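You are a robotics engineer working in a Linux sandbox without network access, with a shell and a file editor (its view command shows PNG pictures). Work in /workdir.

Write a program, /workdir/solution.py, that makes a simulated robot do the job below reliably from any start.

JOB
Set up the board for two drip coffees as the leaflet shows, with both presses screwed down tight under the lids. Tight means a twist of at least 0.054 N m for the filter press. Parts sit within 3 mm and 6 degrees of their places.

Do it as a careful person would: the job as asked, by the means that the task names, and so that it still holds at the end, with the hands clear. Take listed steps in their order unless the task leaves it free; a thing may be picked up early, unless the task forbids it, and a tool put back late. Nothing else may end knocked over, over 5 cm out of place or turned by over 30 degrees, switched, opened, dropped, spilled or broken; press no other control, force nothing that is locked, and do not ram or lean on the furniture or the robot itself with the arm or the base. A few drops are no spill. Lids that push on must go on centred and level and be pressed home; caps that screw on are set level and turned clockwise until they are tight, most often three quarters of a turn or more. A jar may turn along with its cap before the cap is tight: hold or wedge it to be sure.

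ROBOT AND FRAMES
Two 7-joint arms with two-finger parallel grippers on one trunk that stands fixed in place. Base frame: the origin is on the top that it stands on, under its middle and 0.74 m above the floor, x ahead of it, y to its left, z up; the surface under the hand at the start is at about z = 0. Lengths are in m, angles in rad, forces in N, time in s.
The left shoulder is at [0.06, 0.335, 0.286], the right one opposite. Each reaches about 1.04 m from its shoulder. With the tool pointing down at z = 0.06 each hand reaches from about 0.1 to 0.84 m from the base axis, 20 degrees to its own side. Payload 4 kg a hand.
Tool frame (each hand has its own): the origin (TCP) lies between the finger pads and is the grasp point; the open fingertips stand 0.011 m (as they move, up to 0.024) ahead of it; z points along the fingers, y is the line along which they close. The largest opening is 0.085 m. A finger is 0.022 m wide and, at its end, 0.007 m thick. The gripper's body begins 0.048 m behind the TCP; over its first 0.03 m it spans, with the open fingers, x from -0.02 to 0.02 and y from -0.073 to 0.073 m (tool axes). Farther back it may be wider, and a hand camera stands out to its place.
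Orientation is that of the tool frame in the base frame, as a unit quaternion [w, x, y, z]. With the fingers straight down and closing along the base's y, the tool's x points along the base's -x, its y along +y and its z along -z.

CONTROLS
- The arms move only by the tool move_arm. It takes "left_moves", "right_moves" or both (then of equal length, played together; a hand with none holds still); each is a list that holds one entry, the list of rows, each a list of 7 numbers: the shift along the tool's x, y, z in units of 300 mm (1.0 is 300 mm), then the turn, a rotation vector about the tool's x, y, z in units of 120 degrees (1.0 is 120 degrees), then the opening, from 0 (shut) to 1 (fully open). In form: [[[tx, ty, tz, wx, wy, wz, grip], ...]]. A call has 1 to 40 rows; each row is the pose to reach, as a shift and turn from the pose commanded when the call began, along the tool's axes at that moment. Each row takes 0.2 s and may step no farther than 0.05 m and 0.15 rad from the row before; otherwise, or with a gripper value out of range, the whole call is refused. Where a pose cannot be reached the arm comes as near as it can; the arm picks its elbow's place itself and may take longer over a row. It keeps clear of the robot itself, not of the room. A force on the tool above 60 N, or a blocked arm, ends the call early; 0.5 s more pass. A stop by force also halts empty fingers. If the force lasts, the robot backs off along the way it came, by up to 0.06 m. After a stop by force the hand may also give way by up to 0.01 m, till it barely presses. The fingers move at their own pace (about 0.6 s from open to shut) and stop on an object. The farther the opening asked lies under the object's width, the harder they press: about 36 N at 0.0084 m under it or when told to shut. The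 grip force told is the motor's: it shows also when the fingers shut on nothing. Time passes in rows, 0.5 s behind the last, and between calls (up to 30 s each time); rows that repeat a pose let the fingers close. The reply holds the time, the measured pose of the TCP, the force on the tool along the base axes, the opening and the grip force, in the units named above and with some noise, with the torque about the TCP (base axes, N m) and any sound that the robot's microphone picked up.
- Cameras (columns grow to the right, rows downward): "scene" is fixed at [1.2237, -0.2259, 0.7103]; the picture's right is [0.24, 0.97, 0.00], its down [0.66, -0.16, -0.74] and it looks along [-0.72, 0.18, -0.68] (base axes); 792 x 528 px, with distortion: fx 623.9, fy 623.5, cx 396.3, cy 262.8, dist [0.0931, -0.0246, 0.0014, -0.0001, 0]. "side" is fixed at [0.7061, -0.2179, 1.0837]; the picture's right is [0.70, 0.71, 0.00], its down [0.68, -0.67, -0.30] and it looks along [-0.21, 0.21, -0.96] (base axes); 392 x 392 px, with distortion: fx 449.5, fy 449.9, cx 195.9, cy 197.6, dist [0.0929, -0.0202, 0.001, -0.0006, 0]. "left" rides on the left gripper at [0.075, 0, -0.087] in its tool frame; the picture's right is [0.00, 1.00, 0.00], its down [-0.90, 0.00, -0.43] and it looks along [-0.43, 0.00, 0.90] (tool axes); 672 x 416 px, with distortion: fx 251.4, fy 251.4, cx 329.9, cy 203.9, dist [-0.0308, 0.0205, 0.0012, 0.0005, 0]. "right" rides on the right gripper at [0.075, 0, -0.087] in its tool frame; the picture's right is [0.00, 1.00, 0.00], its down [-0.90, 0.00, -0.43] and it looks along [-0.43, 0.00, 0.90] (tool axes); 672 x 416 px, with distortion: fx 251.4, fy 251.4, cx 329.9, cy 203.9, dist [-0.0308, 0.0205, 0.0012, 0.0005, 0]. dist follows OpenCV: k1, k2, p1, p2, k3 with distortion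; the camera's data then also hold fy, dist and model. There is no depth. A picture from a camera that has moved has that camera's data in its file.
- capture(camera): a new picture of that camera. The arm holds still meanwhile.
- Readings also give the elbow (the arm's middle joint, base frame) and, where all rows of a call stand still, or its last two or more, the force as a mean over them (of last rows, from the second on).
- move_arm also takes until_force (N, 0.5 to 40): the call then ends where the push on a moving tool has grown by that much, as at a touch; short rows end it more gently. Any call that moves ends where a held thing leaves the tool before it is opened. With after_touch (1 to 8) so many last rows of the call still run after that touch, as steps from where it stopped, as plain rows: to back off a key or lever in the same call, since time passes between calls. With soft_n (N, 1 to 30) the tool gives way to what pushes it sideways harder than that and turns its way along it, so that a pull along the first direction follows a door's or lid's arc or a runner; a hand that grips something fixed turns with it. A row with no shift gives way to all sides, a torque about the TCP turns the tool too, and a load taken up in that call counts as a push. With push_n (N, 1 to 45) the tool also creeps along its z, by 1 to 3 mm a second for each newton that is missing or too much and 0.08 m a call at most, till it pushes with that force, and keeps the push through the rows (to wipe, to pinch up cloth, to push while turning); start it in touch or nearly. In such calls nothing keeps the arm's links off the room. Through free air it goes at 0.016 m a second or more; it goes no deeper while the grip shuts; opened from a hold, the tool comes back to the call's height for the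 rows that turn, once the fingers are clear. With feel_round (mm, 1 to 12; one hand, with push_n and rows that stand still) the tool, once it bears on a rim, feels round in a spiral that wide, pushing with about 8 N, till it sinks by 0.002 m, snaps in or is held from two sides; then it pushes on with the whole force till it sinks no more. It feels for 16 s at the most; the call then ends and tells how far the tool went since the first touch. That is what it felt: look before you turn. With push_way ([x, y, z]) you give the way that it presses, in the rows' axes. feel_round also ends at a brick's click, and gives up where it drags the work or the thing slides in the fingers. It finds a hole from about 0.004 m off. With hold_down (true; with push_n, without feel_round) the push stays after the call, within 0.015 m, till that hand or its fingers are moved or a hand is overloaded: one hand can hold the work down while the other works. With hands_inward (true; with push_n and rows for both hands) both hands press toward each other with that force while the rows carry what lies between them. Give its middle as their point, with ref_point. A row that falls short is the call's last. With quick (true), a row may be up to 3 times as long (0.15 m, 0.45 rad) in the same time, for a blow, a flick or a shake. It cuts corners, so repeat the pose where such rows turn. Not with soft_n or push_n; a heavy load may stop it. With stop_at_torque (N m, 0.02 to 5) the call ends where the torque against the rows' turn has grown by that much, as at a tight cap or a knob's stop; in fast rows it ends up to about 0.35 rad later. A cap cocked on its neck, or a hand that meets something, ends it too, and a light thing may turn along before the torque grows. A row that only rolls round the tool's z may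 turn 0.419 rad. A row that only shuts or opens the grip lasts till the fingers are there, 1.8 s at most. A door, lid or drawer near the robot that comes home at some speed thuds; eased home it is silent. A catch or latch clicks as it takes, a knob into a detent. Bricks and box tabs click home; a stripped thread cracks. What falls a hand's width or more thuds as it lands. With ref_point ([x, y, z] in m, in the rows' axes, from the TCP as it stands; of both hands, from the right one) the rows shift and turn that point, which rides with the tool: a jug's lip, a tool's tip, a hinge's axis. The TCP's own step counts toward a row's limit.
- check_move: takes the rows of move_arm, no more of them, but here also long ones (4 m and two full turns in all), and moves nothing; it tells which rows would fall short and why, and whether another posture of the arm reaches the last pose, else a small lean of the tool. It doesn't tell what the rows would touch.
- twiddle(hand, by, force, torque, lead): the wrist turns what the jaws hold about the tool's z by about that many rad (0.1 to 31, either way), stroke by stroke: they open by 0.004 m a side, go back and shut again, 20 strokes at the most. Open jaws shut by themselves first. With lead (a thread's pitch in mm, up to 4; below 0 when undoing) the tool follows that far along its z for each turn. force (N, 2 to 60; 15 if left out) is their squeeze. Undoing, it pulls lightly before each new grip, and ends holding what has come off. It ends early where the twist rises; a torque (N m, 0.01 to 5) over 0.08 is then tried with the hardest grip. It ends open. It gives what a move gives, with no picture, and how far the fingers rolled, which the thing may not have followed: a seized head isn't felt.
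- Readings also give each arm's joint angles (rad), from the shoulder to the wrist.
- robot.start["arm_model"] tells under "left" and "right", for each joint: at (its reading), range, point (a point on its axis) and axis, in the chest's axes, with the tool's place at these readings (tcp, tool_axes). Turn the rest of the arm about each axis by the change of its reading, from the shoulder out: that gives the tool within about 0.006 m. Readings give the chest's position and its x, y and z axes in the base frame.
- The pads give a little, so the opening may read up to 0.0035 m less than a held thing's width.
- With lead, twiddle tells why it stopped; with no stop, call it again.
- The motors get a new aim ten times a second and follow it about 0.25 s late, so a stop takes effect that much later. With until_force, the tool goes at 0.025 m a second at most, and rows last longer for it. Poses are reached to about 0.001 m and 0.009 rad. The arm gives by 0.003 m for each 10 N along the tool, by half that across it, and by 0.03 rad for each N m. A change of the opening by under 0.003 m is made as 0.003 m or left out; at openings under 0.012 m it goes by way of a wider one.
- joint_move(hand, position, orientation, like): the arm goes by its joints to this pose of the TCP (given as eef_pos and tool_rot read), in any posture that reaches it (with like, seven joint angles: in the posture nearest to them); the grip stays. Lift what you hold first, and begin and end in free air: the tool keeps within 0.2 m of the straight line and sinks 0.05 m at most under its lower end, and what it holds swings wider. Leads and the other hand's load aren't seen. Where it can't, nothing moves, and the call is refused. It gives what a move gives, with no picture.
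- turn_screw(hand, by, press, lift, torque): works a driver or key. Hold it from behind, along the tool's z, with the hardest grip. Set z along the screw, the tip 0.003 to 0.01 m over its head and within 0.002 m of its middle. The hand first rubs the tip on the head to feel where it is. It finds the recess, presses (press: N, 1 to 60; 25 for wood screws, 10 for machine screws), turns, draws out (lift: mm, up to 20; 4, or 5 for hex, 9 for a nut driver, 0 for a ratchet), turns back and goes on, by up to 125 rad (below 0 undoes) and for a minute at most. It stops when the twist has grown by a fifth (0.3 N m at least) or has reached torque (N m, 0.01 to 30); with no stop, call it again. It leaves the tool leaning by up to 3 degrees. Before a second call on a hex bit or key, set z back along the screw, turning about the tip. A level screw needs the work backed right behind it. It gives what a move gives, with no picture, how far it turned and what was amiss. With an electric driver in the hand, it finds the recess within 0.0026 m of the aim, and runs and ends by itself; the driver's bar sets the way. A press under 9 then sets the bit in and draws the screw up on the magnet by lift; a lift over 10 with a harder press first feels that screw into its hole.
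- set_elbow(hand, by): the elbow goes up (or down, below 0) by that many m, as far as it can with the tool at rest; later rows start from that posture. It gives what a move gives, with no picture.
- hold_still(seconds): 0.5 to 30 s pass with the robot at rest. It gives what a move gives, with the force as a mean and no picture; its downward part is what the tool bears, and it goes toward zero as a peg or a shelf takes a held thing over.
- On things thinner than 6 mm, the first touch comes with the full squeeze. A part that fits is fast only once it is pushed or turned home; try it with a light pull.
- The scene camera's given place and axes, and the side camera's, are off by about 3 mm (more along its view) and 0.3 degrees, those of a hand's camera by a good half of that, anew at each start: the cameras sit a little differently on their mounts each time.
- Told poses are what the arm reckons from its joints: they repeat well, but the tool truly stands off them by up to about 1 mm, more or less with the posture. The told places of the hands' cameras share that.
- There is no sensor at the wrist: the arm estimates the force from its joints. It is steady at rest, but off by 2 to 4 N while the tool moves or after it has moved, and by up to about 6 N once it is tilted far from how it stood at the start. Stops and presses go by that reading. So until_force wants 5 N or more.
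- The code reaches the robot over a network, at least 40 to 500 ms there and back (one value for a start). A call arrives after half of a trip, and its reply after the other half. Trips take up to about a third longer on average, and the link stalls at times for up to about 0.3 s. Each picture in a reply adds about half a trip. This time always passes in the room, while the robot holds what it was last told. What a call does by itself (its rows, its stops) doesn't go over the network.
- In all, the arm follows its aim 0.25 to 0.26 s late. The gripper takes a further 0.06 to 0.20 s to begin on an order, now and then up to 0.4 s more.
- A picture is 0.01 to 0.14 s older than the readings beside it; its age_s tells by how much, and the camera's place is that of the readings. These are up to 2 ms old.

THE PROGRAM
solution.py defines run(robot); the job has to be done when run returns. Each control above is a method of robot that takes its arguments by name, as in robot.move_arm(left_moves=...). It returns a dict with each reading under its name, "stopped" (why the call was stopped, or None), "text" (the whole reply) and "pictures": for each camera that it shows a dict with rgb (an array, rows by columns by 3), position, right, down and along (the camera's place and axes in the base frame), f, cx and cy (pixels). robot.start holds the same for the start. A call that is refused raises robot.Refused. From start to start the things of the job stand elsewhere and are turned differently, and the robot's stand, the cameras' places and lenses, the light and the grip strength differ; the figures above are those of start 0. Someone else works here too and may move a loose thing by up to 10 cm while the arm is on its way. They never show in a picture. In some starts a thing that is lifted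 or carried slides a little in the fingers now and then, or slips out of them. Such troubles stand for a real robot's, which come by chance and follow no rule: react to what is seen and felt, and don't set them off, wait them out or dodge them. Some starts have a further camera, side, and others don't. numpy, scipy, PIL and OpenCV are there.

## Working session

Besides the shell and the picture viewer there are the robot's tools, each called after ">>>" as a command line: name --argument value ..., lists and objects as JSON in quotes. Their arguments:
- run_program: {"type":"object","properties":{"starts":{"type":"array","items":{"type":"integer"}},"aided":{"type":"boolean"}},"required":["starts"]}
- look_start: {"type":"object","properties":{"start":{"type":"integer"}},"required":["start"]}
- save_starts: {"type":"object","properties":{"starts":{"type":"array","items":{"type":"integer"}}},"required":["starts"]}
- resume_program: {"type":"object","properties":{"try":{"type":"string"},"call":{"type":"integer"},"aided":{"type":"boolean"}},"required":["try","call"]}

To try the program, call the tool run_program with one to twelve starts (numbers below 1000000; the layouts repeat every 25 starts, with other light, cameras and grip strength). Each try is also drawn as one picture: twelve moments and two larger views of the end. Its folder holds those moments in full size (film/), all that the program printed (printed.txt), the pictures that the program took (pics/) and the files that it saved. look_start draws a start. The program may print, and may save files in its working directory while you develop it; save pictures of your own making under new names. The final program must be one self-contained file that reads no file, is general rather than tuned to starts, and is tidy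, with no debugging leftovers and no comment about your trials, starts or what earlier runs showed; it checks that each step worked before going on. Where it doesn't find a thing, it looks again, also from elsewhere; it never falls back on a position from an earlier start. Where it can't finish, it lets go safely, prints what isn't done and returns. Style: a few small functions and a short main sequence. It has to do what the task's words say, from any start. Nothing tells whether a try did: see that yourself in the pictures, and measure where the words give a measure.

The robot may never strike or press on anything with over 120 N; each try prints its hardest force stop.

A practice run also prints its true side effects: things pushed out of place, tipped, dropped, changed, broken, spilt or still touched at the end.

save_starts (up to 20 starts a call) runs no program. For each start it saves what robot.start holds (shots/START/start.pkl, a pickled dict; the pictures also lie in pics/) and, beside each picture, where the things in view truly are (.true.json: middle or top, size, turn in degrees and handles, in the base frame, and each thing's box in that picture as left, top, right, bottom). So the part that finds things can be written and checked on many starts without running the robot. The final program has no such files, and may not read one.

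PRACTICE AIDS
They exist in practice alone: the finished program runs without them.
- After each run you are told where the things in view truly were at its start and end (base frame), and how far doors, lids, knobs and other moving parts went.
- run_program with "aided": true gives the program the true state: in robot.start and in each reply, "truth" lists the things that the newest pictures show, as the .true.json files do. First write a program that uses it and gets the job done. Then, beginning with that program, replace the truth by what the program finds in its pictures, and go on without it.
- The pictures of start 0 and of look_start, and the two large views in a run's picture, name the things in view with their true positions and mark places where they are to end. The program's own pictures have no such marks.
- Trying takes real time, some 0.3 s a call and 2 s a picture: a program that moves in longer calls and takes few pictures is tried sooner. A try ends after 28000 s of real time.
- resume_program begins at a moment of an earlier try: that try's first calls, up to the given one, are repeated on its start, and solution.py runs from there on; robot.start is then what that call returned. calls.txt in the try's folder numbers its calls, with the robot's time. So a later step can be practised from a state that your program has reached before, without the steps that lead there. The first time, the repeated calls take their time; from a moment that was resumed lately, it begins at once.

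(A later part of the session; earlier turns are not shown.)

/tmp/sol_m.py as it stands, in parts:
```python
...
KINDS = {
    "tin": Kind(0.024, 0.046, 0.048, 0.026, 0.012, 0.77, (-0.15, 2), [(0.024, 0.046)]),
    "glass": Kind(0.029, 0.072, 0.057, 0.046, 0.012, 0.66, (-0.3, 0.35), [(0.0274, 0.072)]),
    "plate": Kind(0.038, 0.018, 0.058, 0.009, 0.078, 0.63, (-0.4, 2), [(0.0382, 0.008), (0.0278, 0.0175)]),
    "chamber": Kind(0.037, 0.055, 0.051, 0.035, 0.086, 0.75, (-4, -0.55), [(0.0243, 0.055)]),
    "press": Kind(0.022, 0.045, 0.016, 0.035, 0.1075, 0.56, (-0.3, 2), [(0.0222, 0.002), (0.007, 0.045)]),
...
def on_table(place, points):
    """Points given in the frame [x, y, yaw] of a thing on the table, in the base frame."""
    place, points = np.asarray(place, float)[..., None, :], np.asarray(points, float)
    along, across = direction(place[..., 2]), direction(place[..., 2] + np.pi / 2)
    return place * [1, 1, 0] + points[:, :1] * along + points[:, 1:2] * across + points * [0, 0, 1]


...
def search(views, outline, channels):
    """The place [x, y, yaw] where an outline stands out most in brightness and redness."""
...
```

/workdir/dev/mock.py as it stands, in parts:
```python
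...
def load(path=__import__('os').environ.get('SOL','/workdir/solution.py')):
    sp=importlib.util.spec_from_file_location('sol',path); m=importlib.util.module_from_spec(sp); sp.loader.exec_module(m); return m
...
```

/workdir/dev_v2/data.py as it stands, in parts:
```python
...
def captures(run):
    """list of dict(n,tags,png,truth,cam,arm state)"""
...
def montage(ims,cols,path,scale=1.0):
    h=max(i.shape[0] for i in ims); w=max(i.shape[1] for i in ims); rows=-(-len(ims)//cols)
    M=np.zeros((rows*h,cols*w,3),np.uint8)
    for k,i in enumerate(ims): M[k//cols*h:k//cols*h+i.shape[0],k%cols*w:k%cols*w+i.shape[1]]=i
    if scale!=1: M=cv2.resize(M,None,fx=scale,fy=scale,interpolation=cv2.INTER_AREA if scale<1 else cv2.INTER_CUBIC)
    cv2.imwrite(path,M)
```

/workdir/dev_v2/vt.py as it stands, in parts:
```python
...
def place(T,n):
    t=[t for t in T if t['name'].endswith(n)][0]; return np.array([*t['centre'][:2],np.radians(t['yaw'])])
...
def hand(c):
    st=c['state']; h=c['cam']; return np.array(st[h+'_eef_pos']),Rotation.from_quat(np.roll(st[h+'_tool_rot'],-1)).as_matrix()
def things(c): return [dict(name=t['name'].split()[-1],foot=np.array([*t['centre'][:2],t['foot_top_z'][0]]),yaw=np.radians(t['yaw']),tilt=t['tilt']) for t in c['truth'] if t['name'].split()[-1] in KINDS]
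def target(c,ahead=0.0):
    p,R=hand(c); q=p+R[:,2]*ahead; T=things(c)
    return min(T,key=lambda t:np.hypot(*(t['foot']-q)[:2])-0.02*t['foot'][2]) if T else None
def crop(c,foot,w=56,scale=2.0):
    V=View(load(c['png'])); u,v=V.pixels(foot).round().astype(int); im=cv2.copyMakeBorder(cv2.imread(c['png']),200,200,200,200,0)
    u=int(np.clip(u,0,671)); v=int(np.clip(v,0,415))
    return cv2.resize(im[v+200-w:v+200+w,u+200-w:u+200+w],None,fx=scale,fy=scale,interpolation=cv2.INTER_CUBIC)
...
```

View /workdir/runs/025_start1/film.png

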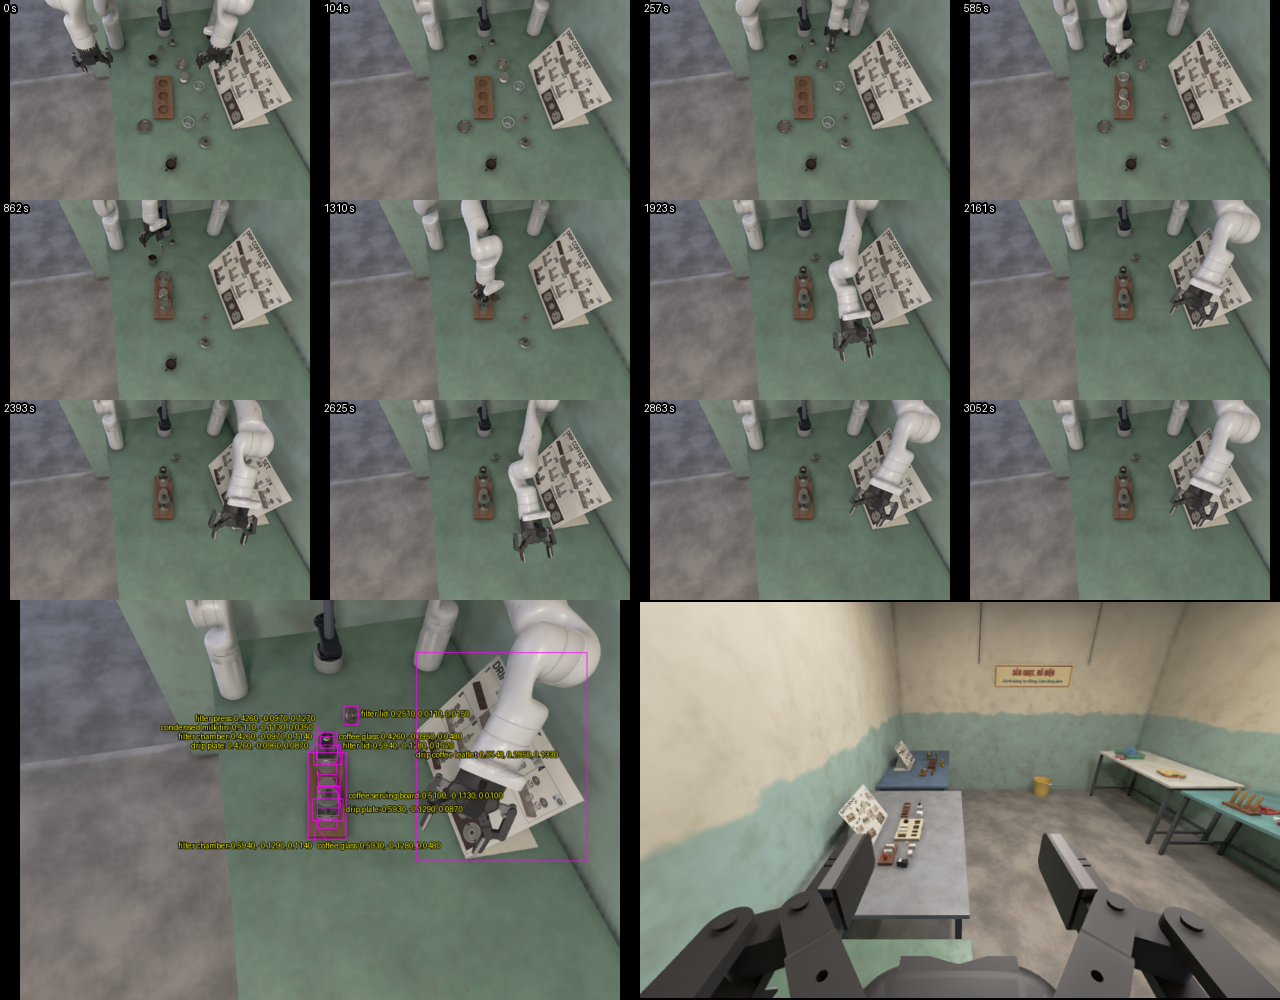

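```bash
cd /workdir && cat dev/data.py dev/vt.py; python3 dev/lg.py 025_start1 1105 1150 | cut -c1-230; grep -n "Trouble\|left the" runs/025_start1/printed.txt | cut -c1-170 | head -30
```

```text
import pickle,glob,os,sys,numpy as np,cv2
sys.path.insert(0,'/workdir/dev')
from vis import load
def captures(run):
    """list of dict(n,tags,png,truth,cam,arm state)"""
    L=pickle.load(open(f'/workdir/runs/{run}/log.pkl','rb')); out=[]; st={}
    F=sorted((f for f in glob.glob(f'/workdir/runs/{run}/pics/*.png') if not os.path.basename(f).startswith('000')),key=lambda f:int(os.path.basename(f).split('_')[0]))
    for e in L:
        r=e['reply']
        if 'left_eef_pos' in r: st=r
        if e['name']=='capture':
            cam=e['kw']['camera']
            if len(out)>=len(F): break
            f=F[len(out)]; assert cam in f,(f,e['n'])
            out.append(dict(n=e['n'],tags=[t.split(':')[0] for t in e['tags']],lines=e['tags'],png=f,truth=r.get('truth',[]),cam=cam,state=st))
    return out
RUNS=['019_start0']+[f'022_start{i}' for i in (1,2,3,5,7,8,9,12,15,17,18,21)]
def montage(ims,cols,path,scale=1.0):
    h=max(i.shape[0] for i in ims); w=max(i.shape[1] for i in ims); rows=-(-len(ims)//cols)
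    M=np.zeros((rows*h,cols*w,3),np.uint8)
    for k,i in enumerate(ims): M[k//cols*h:k//cols*h+i.shape[0],k%cols*w:k%cols*w+i.shape[1]]=i
    if scale!=1: M=cv2.resize(M,None,fx=scale,fy=scale,interpolation=cv2.INTER_AREA if scale<1 else cv2.INTER_CUBIC)
    cv2.imwrite(path,M)
import sys,pickle,time,numpy as np,cv2
sys.path.insert(0,'/workdir/dev'); sys.path.insert(0,'/workdir')
from functools import cached_property
np.set_printoptions(precision=3,suppress=True,linewidth=200)
for f in('p0_head','p1_geom','p2_vision','p3_arm'): exec(compile(open(f'/workdir/dev/{f}.py').read(),f,'exec'),globals())
from data import captures,RUNS,montage
from vis import load
from lay import truth
def place(T,n):
    t=[t for t in T if t['name'].endswith(n)][0]; return np.array([*t['centre'][:2],np.radians(t['yaw'])])
def startpics(i): return pickle.load(open(f'/workdir/shots/{i}/start.pkl','rb'))['pictures']
def hand(c):
    st=c['state']; h=c['cam']; return np.array(st[h+'_eef_pos']),Rotation.from_quat(np.roll(st[h+'_tool_rot'],-1)).as_matrix()
def things(c): return [dict(name=t['name'].split()[-1],foot=np.array([*t['centre'][:2],t['foot_top_z'][0]]),yaw=np.radians(t['yaw']),tilt=t['tilt']) for t in c['truth'] if t['name'].split()[-1] in KINDS]
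def target(c,ahead=0.0):
    p,R=hand(c); q=p+R[:,2]*ahead; T=things(c)
    return min(T,key=lambda t:np.hypot(*(t['foot']-q)[:2])-0.02*t['foot'][2]) if T else None
def crop(c,foot,w=56,scale=2.0):
    V=View(load(c['png'])); u,v=V.pixels(foot).round().astype(int); im=cv2.copyMakeBorder(cv2.imread(c['png']),200,200,200,200,0)
    u=int(np.clip(u,0,671)); v=int(np.clip(v,0,415))
    return cv2.resize(im[v+200-w:v+200+w,u+200-w:u+200+w],None,fx=scale,fy=scale,interpolation=cv2.INTER_CUBIC)
def cases(line,runs=None):
    M=pickle.load(open('/workdir/v/mounts.pkl','rb'))
    for r in runs or RUNS[1:]:
        for c in captures(r):
            if c['lines'][1] in line.split() and c['cam']==M[r][0] and hand(c)[1][2,2]<-0.999:
                yield r,c,View(load(c['png']),M[r][1]),M[r]
1105 1763.0 pick fetch persist l [0.7996 0.0389 0.0492] h-21.4 t19.9 r-0.2 F [-1.2, -0.2, -0.3] w 0.0375 0.0 q 0.007 {'until_force': 10} 
1106     capture look pick fetch persist lid:[0.802, 0.038, 0.017],122.0,0
1107 1765.0 grip pick fetch persist l [0.7997 0.0388 0.0499] h-21.4 t20.0 r-0.1 F [-0.4, -0.6, 0.5] w 0.0144 20.1 q 0.007  
1108 1766.9 pick fetch persist l [0.7999 0.0389 0.1397] h-21.4 t19.9 r-0.2 F [-0.1, 0.0, -0.6] w 0.0144 20.1 q 0.007  
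1109 1769.1 follow travel set_aside fetch l [0.7948 0.0404 0.2403] h-21.4 t20.0 r-0.1 F [-1.9, -0.3, -1.6] w 0.0144 19.9 q 0.01  
1110     joint_move swing follow travel set_aside fetc 
1111     joint_move swing follow travel set_aside fetc 
1112     joint_move swing follow travel set_aside fetc 
1113 1778.5 follow travel set_aside fetch l [0.2797 0.0409 0.1392] h-52.8 t19.8 r-0.0 F [-1.9, -2.5, -1.9] w 0.0144 20.0 q -0.065  
1115 1780.2 put_down set_aside fetch l [0.2793 0.0414 0.0836] h-52.8 t19.8 r-0.0 F [-1.1, 0.2, -0.8] w 0.0144 19.8 q 0.002  
1116 1781.7 put_down set_aside fetch l [0.2794 0.0412 0.0627] h-52.8 t19.8 r-0.0 F [-0.8, -2.7, -0.5] w 0.0144 19.6 q 0.019  
1117 1784.7 put_down set_aside fetch persist l [0.2798 0.0406 0.0516] h-52.8 t19.9 r0.0 F [-1.4, -1.6, -1.1] w 0.0144 19.8 q 0.003 {'until_force': 6} STOP
1118 1786.3 grip put_down set_aside fetch pers l [0.2798 0.0407 0.0515] h-52.8 t19.9 r0.0 F [-1.4, -1.5, -1.3] w 0.0372 0.0 q 0.003  
1119 1788.1 put_down set_aside fetch l [0.2795 0.0416 0.1398] h-52.8 t19.9 r0.0 F [-2.7, -0.3, -2.1] w 0.0372 0.1 q -0.024  
1120 1789.2 follow travel rest travel l [0.2792 0.0419 0.1806] h-52.8 t19.9 r0.0 F [0.4, -2.1, -2.3] w 0.0372 0.0 q -0.038  
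1121     joint_move swing follow travel rest travel ap lid:[0.282, 0.038, 0.017],87.0,0
1122     joint_move swing follow travel rest travel ap lid:[0.282, 0.038, 0.017],87.0,0
1124     joint_move swing follow travel approach pick  lid:[0.282, 0.038, 0.017],87.0,0
1125     joint_move swing follow travel approach pick  lid:[0.282, 0.038, 0.017],87.0,0
1126 1802.1 follow travel approach pick r [0.2821 0.0389 0.138 ] h58.9 t0.0 r0.0 F [-1.0, -1.0, -0.8] w 0.0369 0.1 q -0.03  
1128 1803.5 grip approach pick fetch persist r [0.2819 0.0386 0.1377] h58.9 t0.0 r0.0 F [-0.7, -0.6, -1.0] w 0.0369 0.1 q -0.03  
1129     capture look approach pick fetch persist lid:[0.282, 0.038, 0.017],87.0,0
1130 1805.1 pick fetch persist r [0.2827 0.0375 0.1221] h58.9 t-0.1 r-0.1 F [-0.5, -0.6, -1.1] w 0.0369 0.0 q -0.03  
1131 1808.9 pick fetch persist r [0.2823 0.0377 0.0466] h58.9 t-0.1 r-0.1 F [0.8, -0.3, -0.7] w 0.0363 0.0 q -0.028 {'until_force': 10} 
1132     capture look pick fetch persist lid:[0.282, 0.038, 0.017],87.0,0
1133 1810.9 grip pick fetch persist r [0.2822 0.038  0.0471] h58.9 t0.0 r0.0 F [0.8, -0.3, -0.8] w 0.0147 20.4 q -0.028  
1134 1812.5 pick fetch persist r [0.2827 0.038  0.12  ] h58.9 t0.2 r-0.0 F [-0.2, -1.3, -1.7] w 0.0 16.6 q -0.04  STOP
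1135 1814.2 grip free_hands persist <module> r [0.2827 0.0379 0.1197] h58.9 t0.0 r0.0 F [-0.5, -1.2, -1.4] w 0.0147 0.0 q -0.04  
1136 1815.5 free_hands persist <module> r [0.2822 0.0379 0.1707] h58.9 t0.1 r0.1 F [0.0, -0.6, -3.2] w 0.0147 0.0 q -0.049  
1137 1816.7 follow travel overlook survey r [0.283  0.0379 0.1799] h58.9 t0.1 r-0.1 F [0.5, -1.1, -2.3] w 0.0147 0.0 q -0.049  
1138     joint_move swing follow travel overlook surve 
1140 1821.1 grip overlook survey persist r [0.1034 0.0181 0.329 ] h83.1 t17.0 r0.2 F [-0.9, 0.0, -1.7] w 0.0852 0.0 q 0.009  
1141     capture look overlook survey persist 
1142     joint_move swing follow travel overlook surve 
1144     capture look overlook survey persist 
1145     joint_move swing follow travel overlook surve 
1147     capture look overlook survey persist 
1148     joint_move swing follow travel overlook surve 
1150     capture look overlook survey persist 
5:Trouble: a tin did not go into its place
13:Trouble: a glass did not go into its place
18:Trouble: a glass did not go into its place
30:Trouble: a plate did not go into its place
35:Trouble: a plate did not go into its place
92:1134 1812.5 ['go:544', 'pick:784', 'fetch:845'] ['stopped in row 5 (right hand): the held thing left the tool; the commanded pose is now the measured one']
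93:Trouble: the right arm was stopped on its way
97:Trouble: there is no lid within reach
101:Trouble: there is no lid within reach
105:Trouble: there is no lid within reach
109:Trouble: there is no lid within reach
113:Trouble: there is no lid within reach
117:Trouble: there is no lid within reach
121:Trouble: there is no lid within reach
```

```bash
cd /workdir && grep -n "lowered" runs/025_start1/printed.txt | cut -c1-100; python3 - <<'E'
import pickle
L=pickle.load(open('runs/025_start2/log.pkl','rb'))
print([e['n'] for e in L if any(t.startswith('put_down') for t in e['tags']) and e['kw'].get('until_force')])
E
```

```text
4:lowered tin 0 [0.5 0.6 5.1] [-0.8 -0.2 -0.1]
6:lowered tin None [-0.2  0.   5. ] [-0.7  1.   1.5]
9:lowered tin 0 [ 0.3 -0.   0.1] [-1.4  0.4 -0.3]
12:lowered glass -1 [-0.  -0.2  8.4] [-0.9  0.8  0.8]
14:lowered glass None [-0.1  0.4  2.1] [-0.3  1.1  0.4]
17:lowered glass -1 [0.1 0.3 9.2] [-0.8  1.2 -0.4]
19:lowered glass None [0.2 0.1 2.9] [-0.7  0.2 -0.3]
22:lowered glass -1 [0.1 0.4 0.4] [-0.6  0.  -0.6]
24:lowered glass None [0.4 0.1 0.3] [-0.8  0.2 -1. ]
26:lowered glass 1 [-0.   0.5  2.8] [ 0.4  0.  -0.8]
29:lowered plate -1 [0.9 0.5 3.5] [-0.7  0.2 -0.2]
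31:lowered plate None [0.  0.4 3.1] [-1.  -0.9  0.4]
34:lowered plate -1 [1.  0.5 4.4] [-0.7 -1.   0.4]
36:lowered plate None [0.2 0.3 4.2] [-1.   0.7 -0.4]
39:lowered plate -1 [-0.2  1.   0.5] [-0.9  0.4 -1.9]
42:lowered plate 1 [0.4 0.9 0.4] [-0.5  1.6 -0.8]
45:lowered chamber -1 [-0.2  0.5  0.1] [-0.4  0.9  0. ]
47:lowered chamber None [0.1 0.5 0.2] [-1.1  0.7 -1.7]
49:lowered chamber 1 [ 0.5  0.6 -0. ] [-0.9  0.3  0.1]
52:lowered press -1 [0.2 0.6 0.1] [-0.5  1.4  0.9]
69:lowered press None [ 0.4 -0.3  0. ] [-1.4 -0.7  0.6]
71:lowered press 1 [0.5 0.6 0.4] [-0.8  0.9 -0.1]
89:lowered lid -1 [ 0.9  0.7 -0.5] [-1.1  0.1  0.5]
91:lowered lid None [ 0.7 -0.9  2. ] [-1.4 -1.6 -1.1]
[88, 112, 134, 157, 182, 200, 231, 258, 287, 311, 533, 540, 546, 552, 558, 564, 570, 576, 582]
```

```bash
cd /workdir && python3 dev/ev.py 025_start1 025_start2 025_start0 025_start3 2>&1 | cut -c1-200 | head -50; python3 dev/lg.py 025_start2 520 542 | cut -c1-260
```

```text
== 025_start1
   1134 LEFT ['move', 'go', 'pick', 'fetch'] [282.7  38.  120. ]
== 025_start2
== 025_start0
== 025_start3
520 697.5 grip approach pick fetch persist l [ 0.2858 -0.2363  0.15  ] h-68.2 t-0.1 r0.1 F [0.0, 0.5, -0.3] w 0.0376 0.0 q -0.026  
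521     capture look approach pick fetch persist press:[0.286, -0.238, 0.023],45.0,0
522 698.4 pick fetch persist l [ 0.2836 -0.2384  0.1346] h-68.2 t-0.1 r0.1 F [0.0, 2.3, 0.2] w 0.0376 0.0 q -0.026  
523 701.9 pick fetch persist l [ 0.2844 -0.2376  0.059 ] h-68.2 t-0.2 r0.1 F [0.2, -0.6, -0.4] w 0.0376 0.1 q -0.03 {'until_force': 10} 
524     capture look pick fetch persist press:[0.286, -0.238, 0.023],45.0,0
525 703.2 grip pick fetch persist l [ 0.2843 -0.2376  0.0592] h-68.2 t-0.1 r0.1 F [0.1, -0.7, -0.1] w 0.016 26.4 q -0.03  
526 704.7 pick fetch persist l [ 0.2846 -0.2375  0.1497] h-68.2 t-0.2 r0.1 F [0.1, 0.4, -2.2] w 0.016 26.7 q -0.037  
527 705.5 follow travel seat l [ 0.2841 -0.2377  0.1805] h-68.2 t-0.1 r0.1 F [1.9, -0.3, -1.4] w 0.016 26.7 q -0.04  
528     joint_move swing follow travel seat persist 
530     capture look seat persist 
531 709.6 put_down seat persist l [0.5844 0.0634 0.2302] h-26.8 t-0.1 r0.0 F [0.2, 1.5, 0.0] w 0.016 26.9 q -0.002  
532 710.7 put_down seat persist l [0.5848 0.0633 0.2093] h-26.8 t-0.2 r0.1 F [-0.6, -0.1, -0.1] w 0.016 26.5 q -0.002  
533 717.1 put_down seat persist l [0.5852 0.063  0.1724] h-26.8 t-0.2 r0.1 F [-0.7, 0.7, -0.2] w 0.016 26.7 q -0.003 {'until_force': 6} STOP
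534 718.7 put_down seat persist l [0.5847 0.0634 0.2578] h-26.8 t-0.2 r0.1 F [-0.8, 0.4, -2.0] w 0.016 27.1 q -0.005  
535     joint_move swing follow travel set_aside free plate:[0.586, 0.064, 0.087],-153.0,0 glass:[0.585, 0.065, 0.048],-92.0,0
536 722.3 follow travel set_aside free_hands l [ 0.3093 -0.0959  0.1495] h-59.7 t-0.0 r-0.3 F [1.4, 1.6, -0.9] w 0.016 26.8 q -0.026  
538 723.3 put_down set_aside free_hands pers l [ 0.309  -0.0957  0.0938] h-59.7 t-0.0 r-0.3 F [0.1, -0.1, -1.3] w 0.016 26.5 q -0.028  
539 724.4 put_down set_aside free_hands pers l [ 0.3093 -0.0964  0.08  ] h-59.7 t0.0 r-0.2 F [-0.8, 4.4, 12.8] w 0.016 26.4 q -0.028  
540 726.5 put_down set_aside free_hands pers l [ 0.3096 -0.0965  0.0746] h-59.7 t0.4 r-0.2 F [-1.7, 0.9, 0.7] w 0.016 26.4 q -0.03 {'until_force': 6} STOP
541 728.6 put_down set_aside free_hands pers l [ 0.308  -0.0954  0.1504] h-59.7 t0.1 r0.2 F [0.8, -0.3, -2.2] w 0.016 26.4 q -0.045  
542 729.5 hop travel set_aside free_hands l [ 0.3081 -0.0954  0.1506] h-59.7 t0.1 r0.2 F [0.9, -0.3, -2.2] w 0.016 26.6 q -0.045  
```

```bash
cd /workdir && cat > /tmp/a.py <<'E'
exec(open('/workdir/dev/vt.py').read())
C=captures('025_start1')
ims=[]
for c in C:
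    if 1134<c['n']<1200:
        for t in things(c):
            if t['name']=='lid' and t['foot'][2]<0.05:
                print(c['n'],c['cam'],t)
                if c['cam'] in('left','right'): ims.append(crop(c,t['foot']+[0,0,0.01],32,4))
montage(ims[:8],4,'/workdir/v/a.png')
E
python3 /tmp/a.py | head -5
```

```text
1141 right {'name': 'lid', 'foot': array([ 0.251,  0.011, -0.026]), 'yaw': np.float64(2.8448866807507573), 'tilt': 129}
1144 right {'name': 'lid', 'foot': array([ 0.251,  0.011, -0.026]), 'yaw': np.float64(2.8448866807507573), 'tilt': 129}
1147 right {'name': 'lid', 'foot': array([ 0.251,  0.011, -0.026]), 'yaw': np.float64(2.8448866807507573), 'tilt': 129}
1150 right {'name': 'lid', 'foot': array([ 0.251,  0.011, -0.026]), 'yaw': np.float64(2.8448866807507573), 'tilt': 129}
1158 left {'name': 'lid', 'foot': array([ 0.251,  0.011, -0.026]), 'yaw': np.float64(2.8448866807507573), 'tilt': 129}
```

View /workdir/v/a.png

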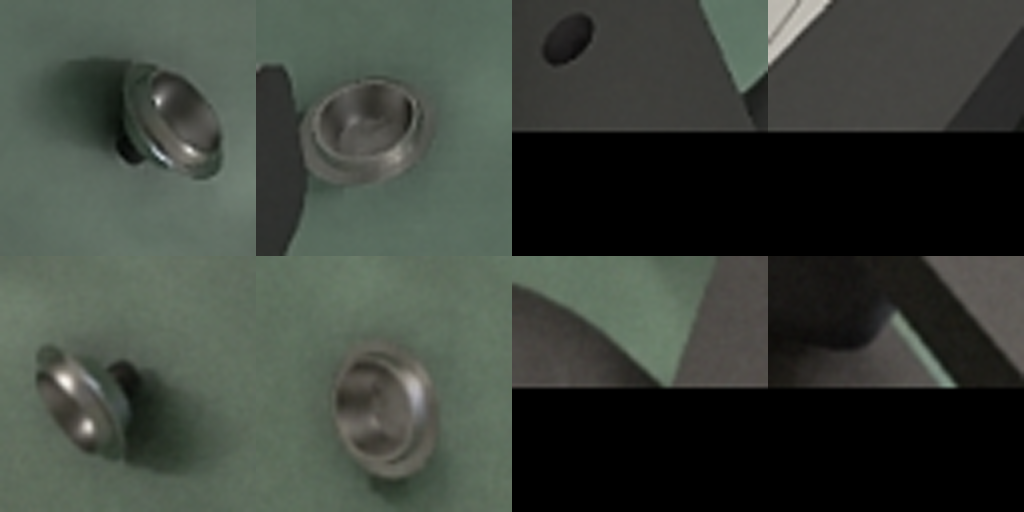

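```bash
cd /workdir && ls runs | tr '\n' ' '; cat > /tmp/b.py <<'E'
import pickle,glob,numpy as np,os
np.set_printoptions(precision=3,suppress=True,linewidth=200)
for f in sorted(glob.glob('/workdir/runs/*/log.pkl')):
    try: L=pickle.load(open(f,'rb'))
    except Exception as e: print(f,e); continue
    last=None; out=[]; lifts=0
    for i,e in enumerate(L):
        if not isinstance(e,dict) or 'reply' not in e: break
        r=e['reply']; h=e['side'][0] if e.get('side') else e['kw'].get('hand')
        if h and 'stopped' in r:
            if r['stopped'] and 'left the tool' in r['stopped']:
                p=np.array(r[h+'_eef_pos']); q=np.array(last[h+'_eef_pos']); w=last[h+'_gripper_width']
                nxt=[t for x in L[i+1:i+25] for t in x['reply'].get('truth',[]) if x['name']=='capture' and np.hypot(*(np.array(t['centre'][:2])-p[:2]))<0.12 and t['name'].split()[-1] not in('board','leaflet')]
                d={(t['name'].split()[-1],tuple(t['centre']),t['tilt']) for t in nxt}
                out.append(f"   n{e['n']} t{r['time_s']} {[t.split(':')[0] for t in e['tags'][:4]]} w{w} from {q} at {p} {r['stopped'][:18]} -> {d}")
            if last and r[h+'_gripper_force']>10 and last[h+'_gripper_force']<5 and r[h+'_gripper_width']>0.005 and not any('screw' in t or 'knob' in t for t in e['tags']): lifts+=1
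            last=r
    print(f.split('/')[-2],'grips',lifts); 
    for o in out: print(o[:420])
E
python3 /tmp/b.py
```

```text
003_start0 004_start0 005_start0 006_start0 007_start0 008_start0 009_start0 010_start0 011_start0 012_start0 013_start0 014_start0 015_start0 016_start0 017_start0 018_start0 018_start9 019_start0 019_start9 020_start0 021_start0 022_start1 022_start12 022_start15 022_start17 022_start18 022_start2 022_start21 022_start3 022_start5 022_start7 022_start8 022_start9 023_start1 024_start1 025_start0 025_start1 025_start2 025_start3 007_start0 grips 0
019_start0 grips 16
019_start9 grips 6
022_start1 grips 10
022_start12 grips 11
   n78 t103.0 ['swing', 'follow', 'travel', 'seat'] w0.0476 from [0.606 0.233 0.18 ] at [0.558 0.174 0.183] stopped (left hand -> {('tin', (0.582, 0.211, 0.023), 0)}
   n221 t263.5 ['move', 'go', 'lower', 'set_aside'] w0.0567 from [ 0.18  -0.087  0.118] at [ 0.181 -0.088  0.059] stopped in row 4 ( -> {('plate', (0.179, -0.089, 0.009), 0)}
022_start15 grips 16
   n84 t137.2 ['swing', 'follow', 'travel', 'set_aside'] w0.0476 from [0.643 0.242 0.181] at [0.442 0.055 0.181] stopped (left hand -> {('tin', (0.449, 0.01, 0.023), 0)}
   n318 t485.0 ['move', 'go', 'pick', 'fetch'] w0.0508 from [ 0.176 -0.111  0.056] at [ 0.176 -0.112  0.142] stopped in row 5 ( -> {('chamber', (0.175, -0.111, 0.028), 0)}
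   n370 t555.5 ['swing', 'follow', 'travel', 'seat'] w0.0508 from [ 0.175 -0.111  0.18 ] at [0.221 0.022 0.214] stopped (right han -> {('chamber', (0.262, -0.03, 0.028), 0)}
   n451 t678.3 ['move', 'go', 'follow', 'travel'] w0.0503 from [0.436 0.052 0.18 ] at [0.436 0.052 0.146] stopped in row 1 ( -> {('chamber', (0.404, 0.092, 0.028), 0)}
022_start17 grips 10
022_start18 grips 6
022_start2 grips 5
   n222 t258.6 ['swing', 'follow', 'travel', 'set_aside'] w0.0568 from [0.831 0.219 0.18 ] at [0.817 0.195 0.184] stopped (left hand -> {('plate', (0.806, 0.218, 0.009), 0)}
022_start21 grips 11
   n529 t742.0 ['move', 'go', 'follow', 'travel'] w0.0 from [0.188 0.247 0.175] at [0.189 0.244 0.18 ] stopped in row 1 ( -> {('tin', (0.188, 0.172, 0.035), 0), ('glass', (0.182, 0.255, 0.048), 0), ('chamber', (0.18, 0.256, 0.114), 0), ('plate', (0.181, 0.255, 0.087), 0), ('press', (0.18, 0.256, 0.128), 0)}
022_start3 grips 10
022_start5 grips 10
022_start7 grips 6
   n212 t333.7 ['move', 'go', 'pick', 'fetch'] w0.0576 from [ 0.193 -0.101  0.029] at [ 0.193 -0.101  0.105] stopped in row 5 ( -> {('plate', (0.19, -0.101, 0.009), 0)}
022_start8 grips 14
   n293 t392.9 ['move', 'go', 'pick', 'fetch'] w0.0504 from [ 0.179 -0.004  0.055] at [ 0.179 -0.004  0.145] stopped in row 5 ( -> {('chamber', (0.115, -0.01, 0.028), 0), ('chamber', (0.116, -0.01, 0.028), 0)}
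   n397 t531.7 ['swing', 'follow', 'travel', 'seat'] w0.0508 from [ 0.278 -0.059  0.299] at [ 0.381 -0.01   0.301] stopped (left hand -> {('chamber', (0.369, -0.01, 0.028), 0)}
022_start9 grips 11
   n429 t607.9 ['move', 'go', 'follow', 'travel'] w0.0 from [0.205 0.101 0.174] at [0.205 0.1   0.18 ] stopped in row 1 ( -> {('chamber', (0.196, 0.106, 0.114), 0), ('glass', (0.196, 0.107, 0.048), 0), ('tin', (0.281, 0.109, 0.035), 0), ('plate', (0.196, 0.106, 0.087), 0), ('press', (0.196, 0.106, 0.128), 0)}
025_start0 grips 23
025_start1 grips 20
   n1134 t1812.5 ['move', 'go', 'pick', 'fetch'] w0.0147 from [0.282 0.038 0.047] at [0.283 0.038 0.12 ] stopped in row 5 ( -> {('lid', (0.251, 0.011, 0.015), 129)}
025_start2 grips 11
025_start3 grips 15
```

```bash
cd /workdir && cat > dev/ev2.py <<'E'
"""per grip: true offset of the held part at the seat look, and where it truly ended"""
exec(open('/workdir/dev/vt.py').read())
from lg import heading
for run in sys.argv[1:]:
    print('==',run); ref=None
    for c in captures(run):
        if c['cam'] not in('left','right'): continue
        p,R=hand(c); T=things(c); tag=c['tags'][1]
        if not T: continue
        if tag=='pick':
            t=target(c,0.025); ref=(t['name'],(t['foot']+[0,0,KINDS[t['name']].height/2]-p)@R*1000)
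        elif tag=='seat' and ref:
            ts=[t for t in c['truth'] if t['name'].endswith(ref[0]) and np.linalg.norm(np.array(t['centre'])-p)<0.06]
            if ts: print(c['n'],ref[0],'at grip',ref[1].round(1),'slid',((np.array(ts[0]['centre'])-p)@R*1000-ref[1]).round(1),'tilt',ts[0]['tilt'])
            else: print(c['n'],ref[0],'not in truth')
E
python3 dev/ev2.py 025_start1 025_start2 | cut -c1-150; python3 - <<'E'
exec(open('/workdir/dev/vt.py').read())
for run in ['025_start0','025_start3']:
  for c in captures(run):
    if 'sits_well' in c['tags']:
        t=target(c,0.05) ; p,R=hand(c); q=p+R[:,0]*0.06
        t=min(things(c),key=lambda t:np.hypot(*(t['foot']-q)[:2])-0.5*t['foot'][2]*(np.hypot(*(t['foot']-q)[:2])<0.01))
        b=place(c['truth'],'board'); rec=on_table(b,[(k*0.085,0,0) for k in(-1,0,1)])
        print(run,c['n'],t['name'],t['foot'],'cmd',q[:2].round(4),'true recess',rec[np.linalg.norm(rec-t['foot'],axis=1).argmin()][:2].round(4),np.degrees(b[2]))
E
```

```text
== 025_start1
87 tin at grip [-0.5 -0.9 24.3] slid [-0.3  1.3  4.8] tilt 0
151 tin at grip [ 0.3 -0.3 24.4] slid [ 0.3  0.8 -0.3] tilt 0
175 glass at grip [ 0.4  0.4 29.5] slid [-0.1 -1.7  0.9] tilt 3
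240 glass at grip [-0.3 -0.4 29.5] slid [-0.2 -0.6  1.7] tilt 3
305 glass at grip [-0.5 -0.9 30.3] slid [-0.2  0.8  0. ] tilt 0
347 glass at grip [-0.1  0.1 29.4] slid [-1.4  0.2  3.5] tilt 1
370 plate at grip [ 0.   0.6 19.9] slid [ 0.2 -0.7  3.4] tilt 2
432 plate at grip [-0.2  0.4 19.3] slid [-0.1 -0.2  3.7] tilt 0
494 plate at grip [-0.9  0.4 19.6] slid [ 0.5 -0.   1.2] tilt 0
518 plate at grip [-0.3  1.8 19.4] slid [ 0.8 -1.4  0.6] tilt 0
542 chamber at grip [ 0.5  0.5 28.3] slid [ 0.5 -0.5  0.1] tilt 0
587 chamber at grip [ 0.5  0.4 28.1] slid [-0.9 -0.   0.8] tilt 0
610 press at grip [-0.2 -0.3 36.9] slid [ 0.   0.8 -0.4] tilt 0
869 press at grip [ 0.7  0.4 36.6] slid [-0.7 -0.5  1.1] tilt 0
1087 lid at grip [-0.6 -0.8 31.1] slid [1.2 0.3 0.2] tilt 0
== 025_start2
85 tin at grip [ 0.5 -0.9 23.8] slid [-0.7 -0.2  1.5] tilt 0
109 glass at grip [ 0.1 -1.2 29.7] slid [ 0.3  0.8 -0. ] tilt 0
131 glass at grip [-0.5 -0.8 28.8] slid [-0.5  0.   0.7] tilt 0
154 plate at grip [-0.3 -0.7 19.9] slid [ 0.4  0.2 -0.3] tilt 0
197 plate at grip [ 0.2 -1.5 19.2] slid [0.1 0.8 0.4] tilt 0
228 chamber at grip [ 1.5 -1.4 27.8] slid [-0.4  1.1 -0.4] tilt 0
284 chamber at grip [ 0.4 -0.3 28.4] slid [ 1.1 -1.2  0.3] tilt 0
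308 press at grip [ 0.6 -1.7 36.7] slid [ 1.   0.8 -0.1] tilt 0
530 press at grip [ 1.1 -1.4 36.5] slid [-0.7  0.6  0.1] tilt 0
025_start0 97 tin [ 0.474 -0.076  0.012] cmd [ 0.473 -0.076] true recess [ 0.473 -0.076] 7.0
025_start0 121 glass [ 0.558 -0.066  0.012] cmd [ 0.557 -0.066] true recess [ 0.557 -0.066] 7.0
025_start0 174 glass [ 0.39  -0.086  0.012] cmd [ 0.389 -0.086] true recess [ 0.389 -0.086] 7.0
025_start0 223 plate [ 0.558 -0.065  0.078] cmd [ 0.557 -0.066] true recess [ 0.557 -0.066] 7.0
025_start0 274 plate [ 0.391 -0.086  0.078] cmd [ 0.389 -0.085] true recess [ 0.389 -0.086] 7.0
025_start0 294 plate [ 0.391 -0.086  0.078] cmd [ 0.388 -0.086] true recess [ 0.389 -0.086] 7.0
025_start0 314 plate [ 0.391 -0.086  0.078] cmd [ 0.389 -0.086] true recess [ 0.389 -0.086] 7.0
025_start0 370 plate [ 0.391 -0.086  0.078] cmd [ 0.389 -0.087] true recess [ 0.389 -0.086] 7.0
025_start0 390 plate [ 0.391 -0.086  0.078] cmd [ 0.388 -0.086] true recess [ 0.389 -0.086] 7.0
025_start0 410 plate [ 0.391 -0.086  0.078] cmd [ 0.388 -0.086] true recess [ 0.389 -0.086] 7.0
025_start0 430 plate [ 0.391 -0.086  0.078] cmd [ 0.388 -0.086] true recess [ 0.389 -0.086] 7.0
025_start0 487 plate [ 0.39  -0.086  0.078] cmd [ 0.388 -0.086] true recess [ 0.389 -0.086] 7.0
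025_start0 510 chamber [ 0.559 -0.066  0.086] cmd [ 0.557 -0.066] true recess [ 0.557 -0.066] 7.0
025_start0 534 chamber [ 0.39  -0.086  0.086] cmd [ 0.388 -0.086] true recess [ 0.389 -0.086] 7.0
025_start0 772 press [ 0.557 -0.066  0.104] cmd [ 0.557 -0.066] true recess [ 0.557 -0.066] 7.0
025_start0 1010 press [ 0.388 -0.086  0.104] cmd [ 0.388 -0.087] true recess [ 0.389 -0.086] 7.0
025_start0 1033 lid [ 0.559 -0.066  0.135] cmd [ 0.557 -0.065] true recess [ 0.557 -0.066] 7.0
025_start0 1074 lid [ 0.389 -0.086  0.135] cmd [ 0.388 -0.086] true recess [ 0.389 -0.086] 7.0
025_start3 99 tin [0.493 0.138 0.012] cmd [0.491 0.139] true recess [0.493 0.138] -176.0
025_start3 123 glass [0.578 0.144 0.012] cmd [0.577 0.145] true recess [0.578 0.144] -176.0
025_start3 177 glass [0.408 0.132 0.012] cmd [0.407 0.133] true recess [0.408 0.132] -176.0
025_start3 202 plate [0.578 0.145 0.078] cmd [0.576 0.145] true recess [0.578 0.144] -176.0
025_start3 225 plate [0.409 0.132 0.078] cmd [0.407 0.133] true recess [0.408 0.132] -176.0
025_start3 253 chamber [0.578 0.144 0.086] cmd [0.577 0.144] true recess [0.578 0.144] -176.0
025_start3 306 chamber [0.409 0.133 0.086] cmd [0.406 0.133] true recess [0.408 0.132] -176.0
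025_start3 564 press [0.579 0.144 0.104] cmd [0.577 0.145] true recess [0.578 0.144] -176.0
025_start3 823 press [0.408 0.132 0.104] cmd [0.407 0.132] true recess [0.408 0.132] -176.0
025_start3 846 lid [0.58  0.144 0.135] cmd [0.576 0.144] true recess [0.578 0.144] -176.0
025_start3 896 lid [0.409 0.132 0.135] cmd [0.407 0.133] true recess [0.408 0.132] -176.0
```

```bash
cd /workdir && cat > dev/ev3.py <<'E'
"""true turn of each press in its chamber after each screwing step"""
import sys; sys.path.insert(0,'/workdir/dev')
import pickle,numpy as np
def turns(run):
    L=pickle.load(open(f'/workdir/runs/{run}/log.pkl','rb')); P={}
    for e in L:
        tags=[t.split(':')[0] for t in e['tags']]; T=e['reply'].get('truth',[])
        if e['name']!='capture': continue
        for p in T:
            if p['name'].endswith('press') and 0.12<p['centre'][2]<0.135:
                ch=[c for c in T if c['name'].endswith('chamber') and np.hypot(*np.subtract(c['centre'],p['centre'])[:2])<0.01]
                if not ch: continue
                key=next((k for k in P if np.hypot(k[0]-p['centre'][0],k[1]-p['centre'][1])<0.02),tuple(p['centre'][:2]))
                rel=ch[0]['yaw']-p['yaw']; H=P.setdefault(key,[])
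                tot=0 if not H else H[-1][1]+(rel-H[-1][0]+100)%360-100
                if not H or tot!=H[-1][1] or 'tighten' in tags: H.append((rel,tot,'T' if 'tighten' in tags else ''))
    return P
if __name__=='__main__':
    for run in sys.argv[1:]:
        for k,H in turns(run).items(): print(run,k,' '.join(f'{t}{x:.0f}' for _,x,t in H[8:]))
E
python3 dev/ev3.py 025_start{0,1,2,3}; grep -h "^tighten" runs/025_start*/printed.txt
```

```text
025_start0 (0.56, -0.066) 1079 1209 1340 1410 1417 1418 T1440 1439 T1439
025_start0 (0.39, -0.086) 1090 1226 1363 1417 1421 T1441 1440
025_start1 (0.593, -0.127) 1086 1222 1358 1418 1421 1420 T1441 T1441
025_start1 (0.427, -0.095) 1084 1220 1354 1414 1420 T1440
025_start2 (0.416, 0.063) 1084 1219 1354 1414 1418 T1439
025_start3 (0.579, 0.144) 1081 1217 1352 1414 1420 1424 T1440 T1440
025_start3 (0.41, 0.132) 1081 1217 1353 1411 1418 1420 T1440 1441 1440
tighten 2.9 (array([-0.1, -1. , 24. ]), np.float64(-0.7)) [-0.4  0.6]
tighten 12.4 (array([-0.3, -1.4, 23.7]), np.float64(-0.3)) [1.3 0.5]
tighten 2.3 (array([-0.7, -1.4, 23. ]), np.float64(-0.2)) [0.5 1.5]
tighten 5.4 (array([-0.7, -1. , 22.7]), np.float64(-0.2)) [-0.3  1. ]
tighten 19.6 (array([-1.6,  0. , 22.7]), np.float64(0.0)) [ 0.  -0.8]
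tighten 3.4 (array([-2.4,  0.7, 19.7]), np.float64(-0.3)) [1.3 0.1]
tighten 19.6 (array([ 1. , -0.1, 23.5]), np.float64(0.1)) [ 0.  -0.3]
```

```bash
cd /workdir && cat > /tmp/c.py <<'E'
import pickle,numpy as np,re,sys
np.set_printoptions(precision=1,suppress=True,linewidth=200)
rows=[]
for run in ['025_start0','025_start1','025_start2','025_start3']:
    L=pickle.load(open(f'/workdir/runs/{run}/log.pkl','rb'))
    low=[l for l in open(f'/workdir/runs/{run}/printed.txt') if l.startswith('lowered')]
    k=0
    for i,e in enumerate(L):
        if any(t.startswith('put_down') for t in e['tags']) and e['kw'].get('until_force'):
            h=e['side'][0]; d=np.array(re.search(r'\[(.*?)\]',low[k]).group(1).split(),float); nm=low[k].split()[1:3]; k+=1
            P=[np.array(L[j]['reply'][h+'_eef_pos'])*1000 for j in (i-2,i-1,i,i+1)]
            goal=P[2]-d; sh=np.array([60,330 if h=='left' else -330]); u=goal[:2]-sh; r=np.linalg.norm(u); u/=r; M=np.array([u,[-u[1],u[0]]])
            if d[2]<2.5: rows.append(np.r_[r,[x for p in P for x in M@(p-goal)[:2]],nm[1]!='None'])
rows=np.array(rows); print(len(rows)); 
for f in (0,1):
    q=rows[rows[:,-1]==f]; print(f,'mean',q.mean(0).round(2).tolist(),'\n  sd',q.std(0).round(2).tolist())
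print(np.corrcoef(rows[:,1:7].T).round(2).tolist())
E
python3 /tmp/c.py
```

```text
62
0 mean [415.37, -0.07, -0.06, -0.14, -0.06, 0.27, 0.05, 0.27, 0.06, 0.0] 
  sd [67.75, 0.29, 0.28, 0.35, 0.3, 0.36, 0.29, 0.34, 0.3, 0.0]
1 mean [481.26, 0.26, 0.05, -0.04, 0.02, 0.32, 0.04, 0.21, 0.0, 1.0] 
  sd [72.03, 0.32, 0.3, 0.3, 0.25, 0.41, 0.29, 0.36, 0.28, 0.0]
[[1.0, 0.25, 0.22, 0.18, 0.36, 0.15], [0.25, 1.0, 0.06, 0.36, 0.17, 0.37], [0.22, 0.06, 1.0, -0.0, 0.4, -0.07], [0.18, 0.36, -0.0, 1.0, 0.14, 0.46], [0.36, 0.17, 0.4, 0.14, 1.0, -0.01], [0.15, 0.37, -0.07, 0.46, -0.01, 1.0]]
```

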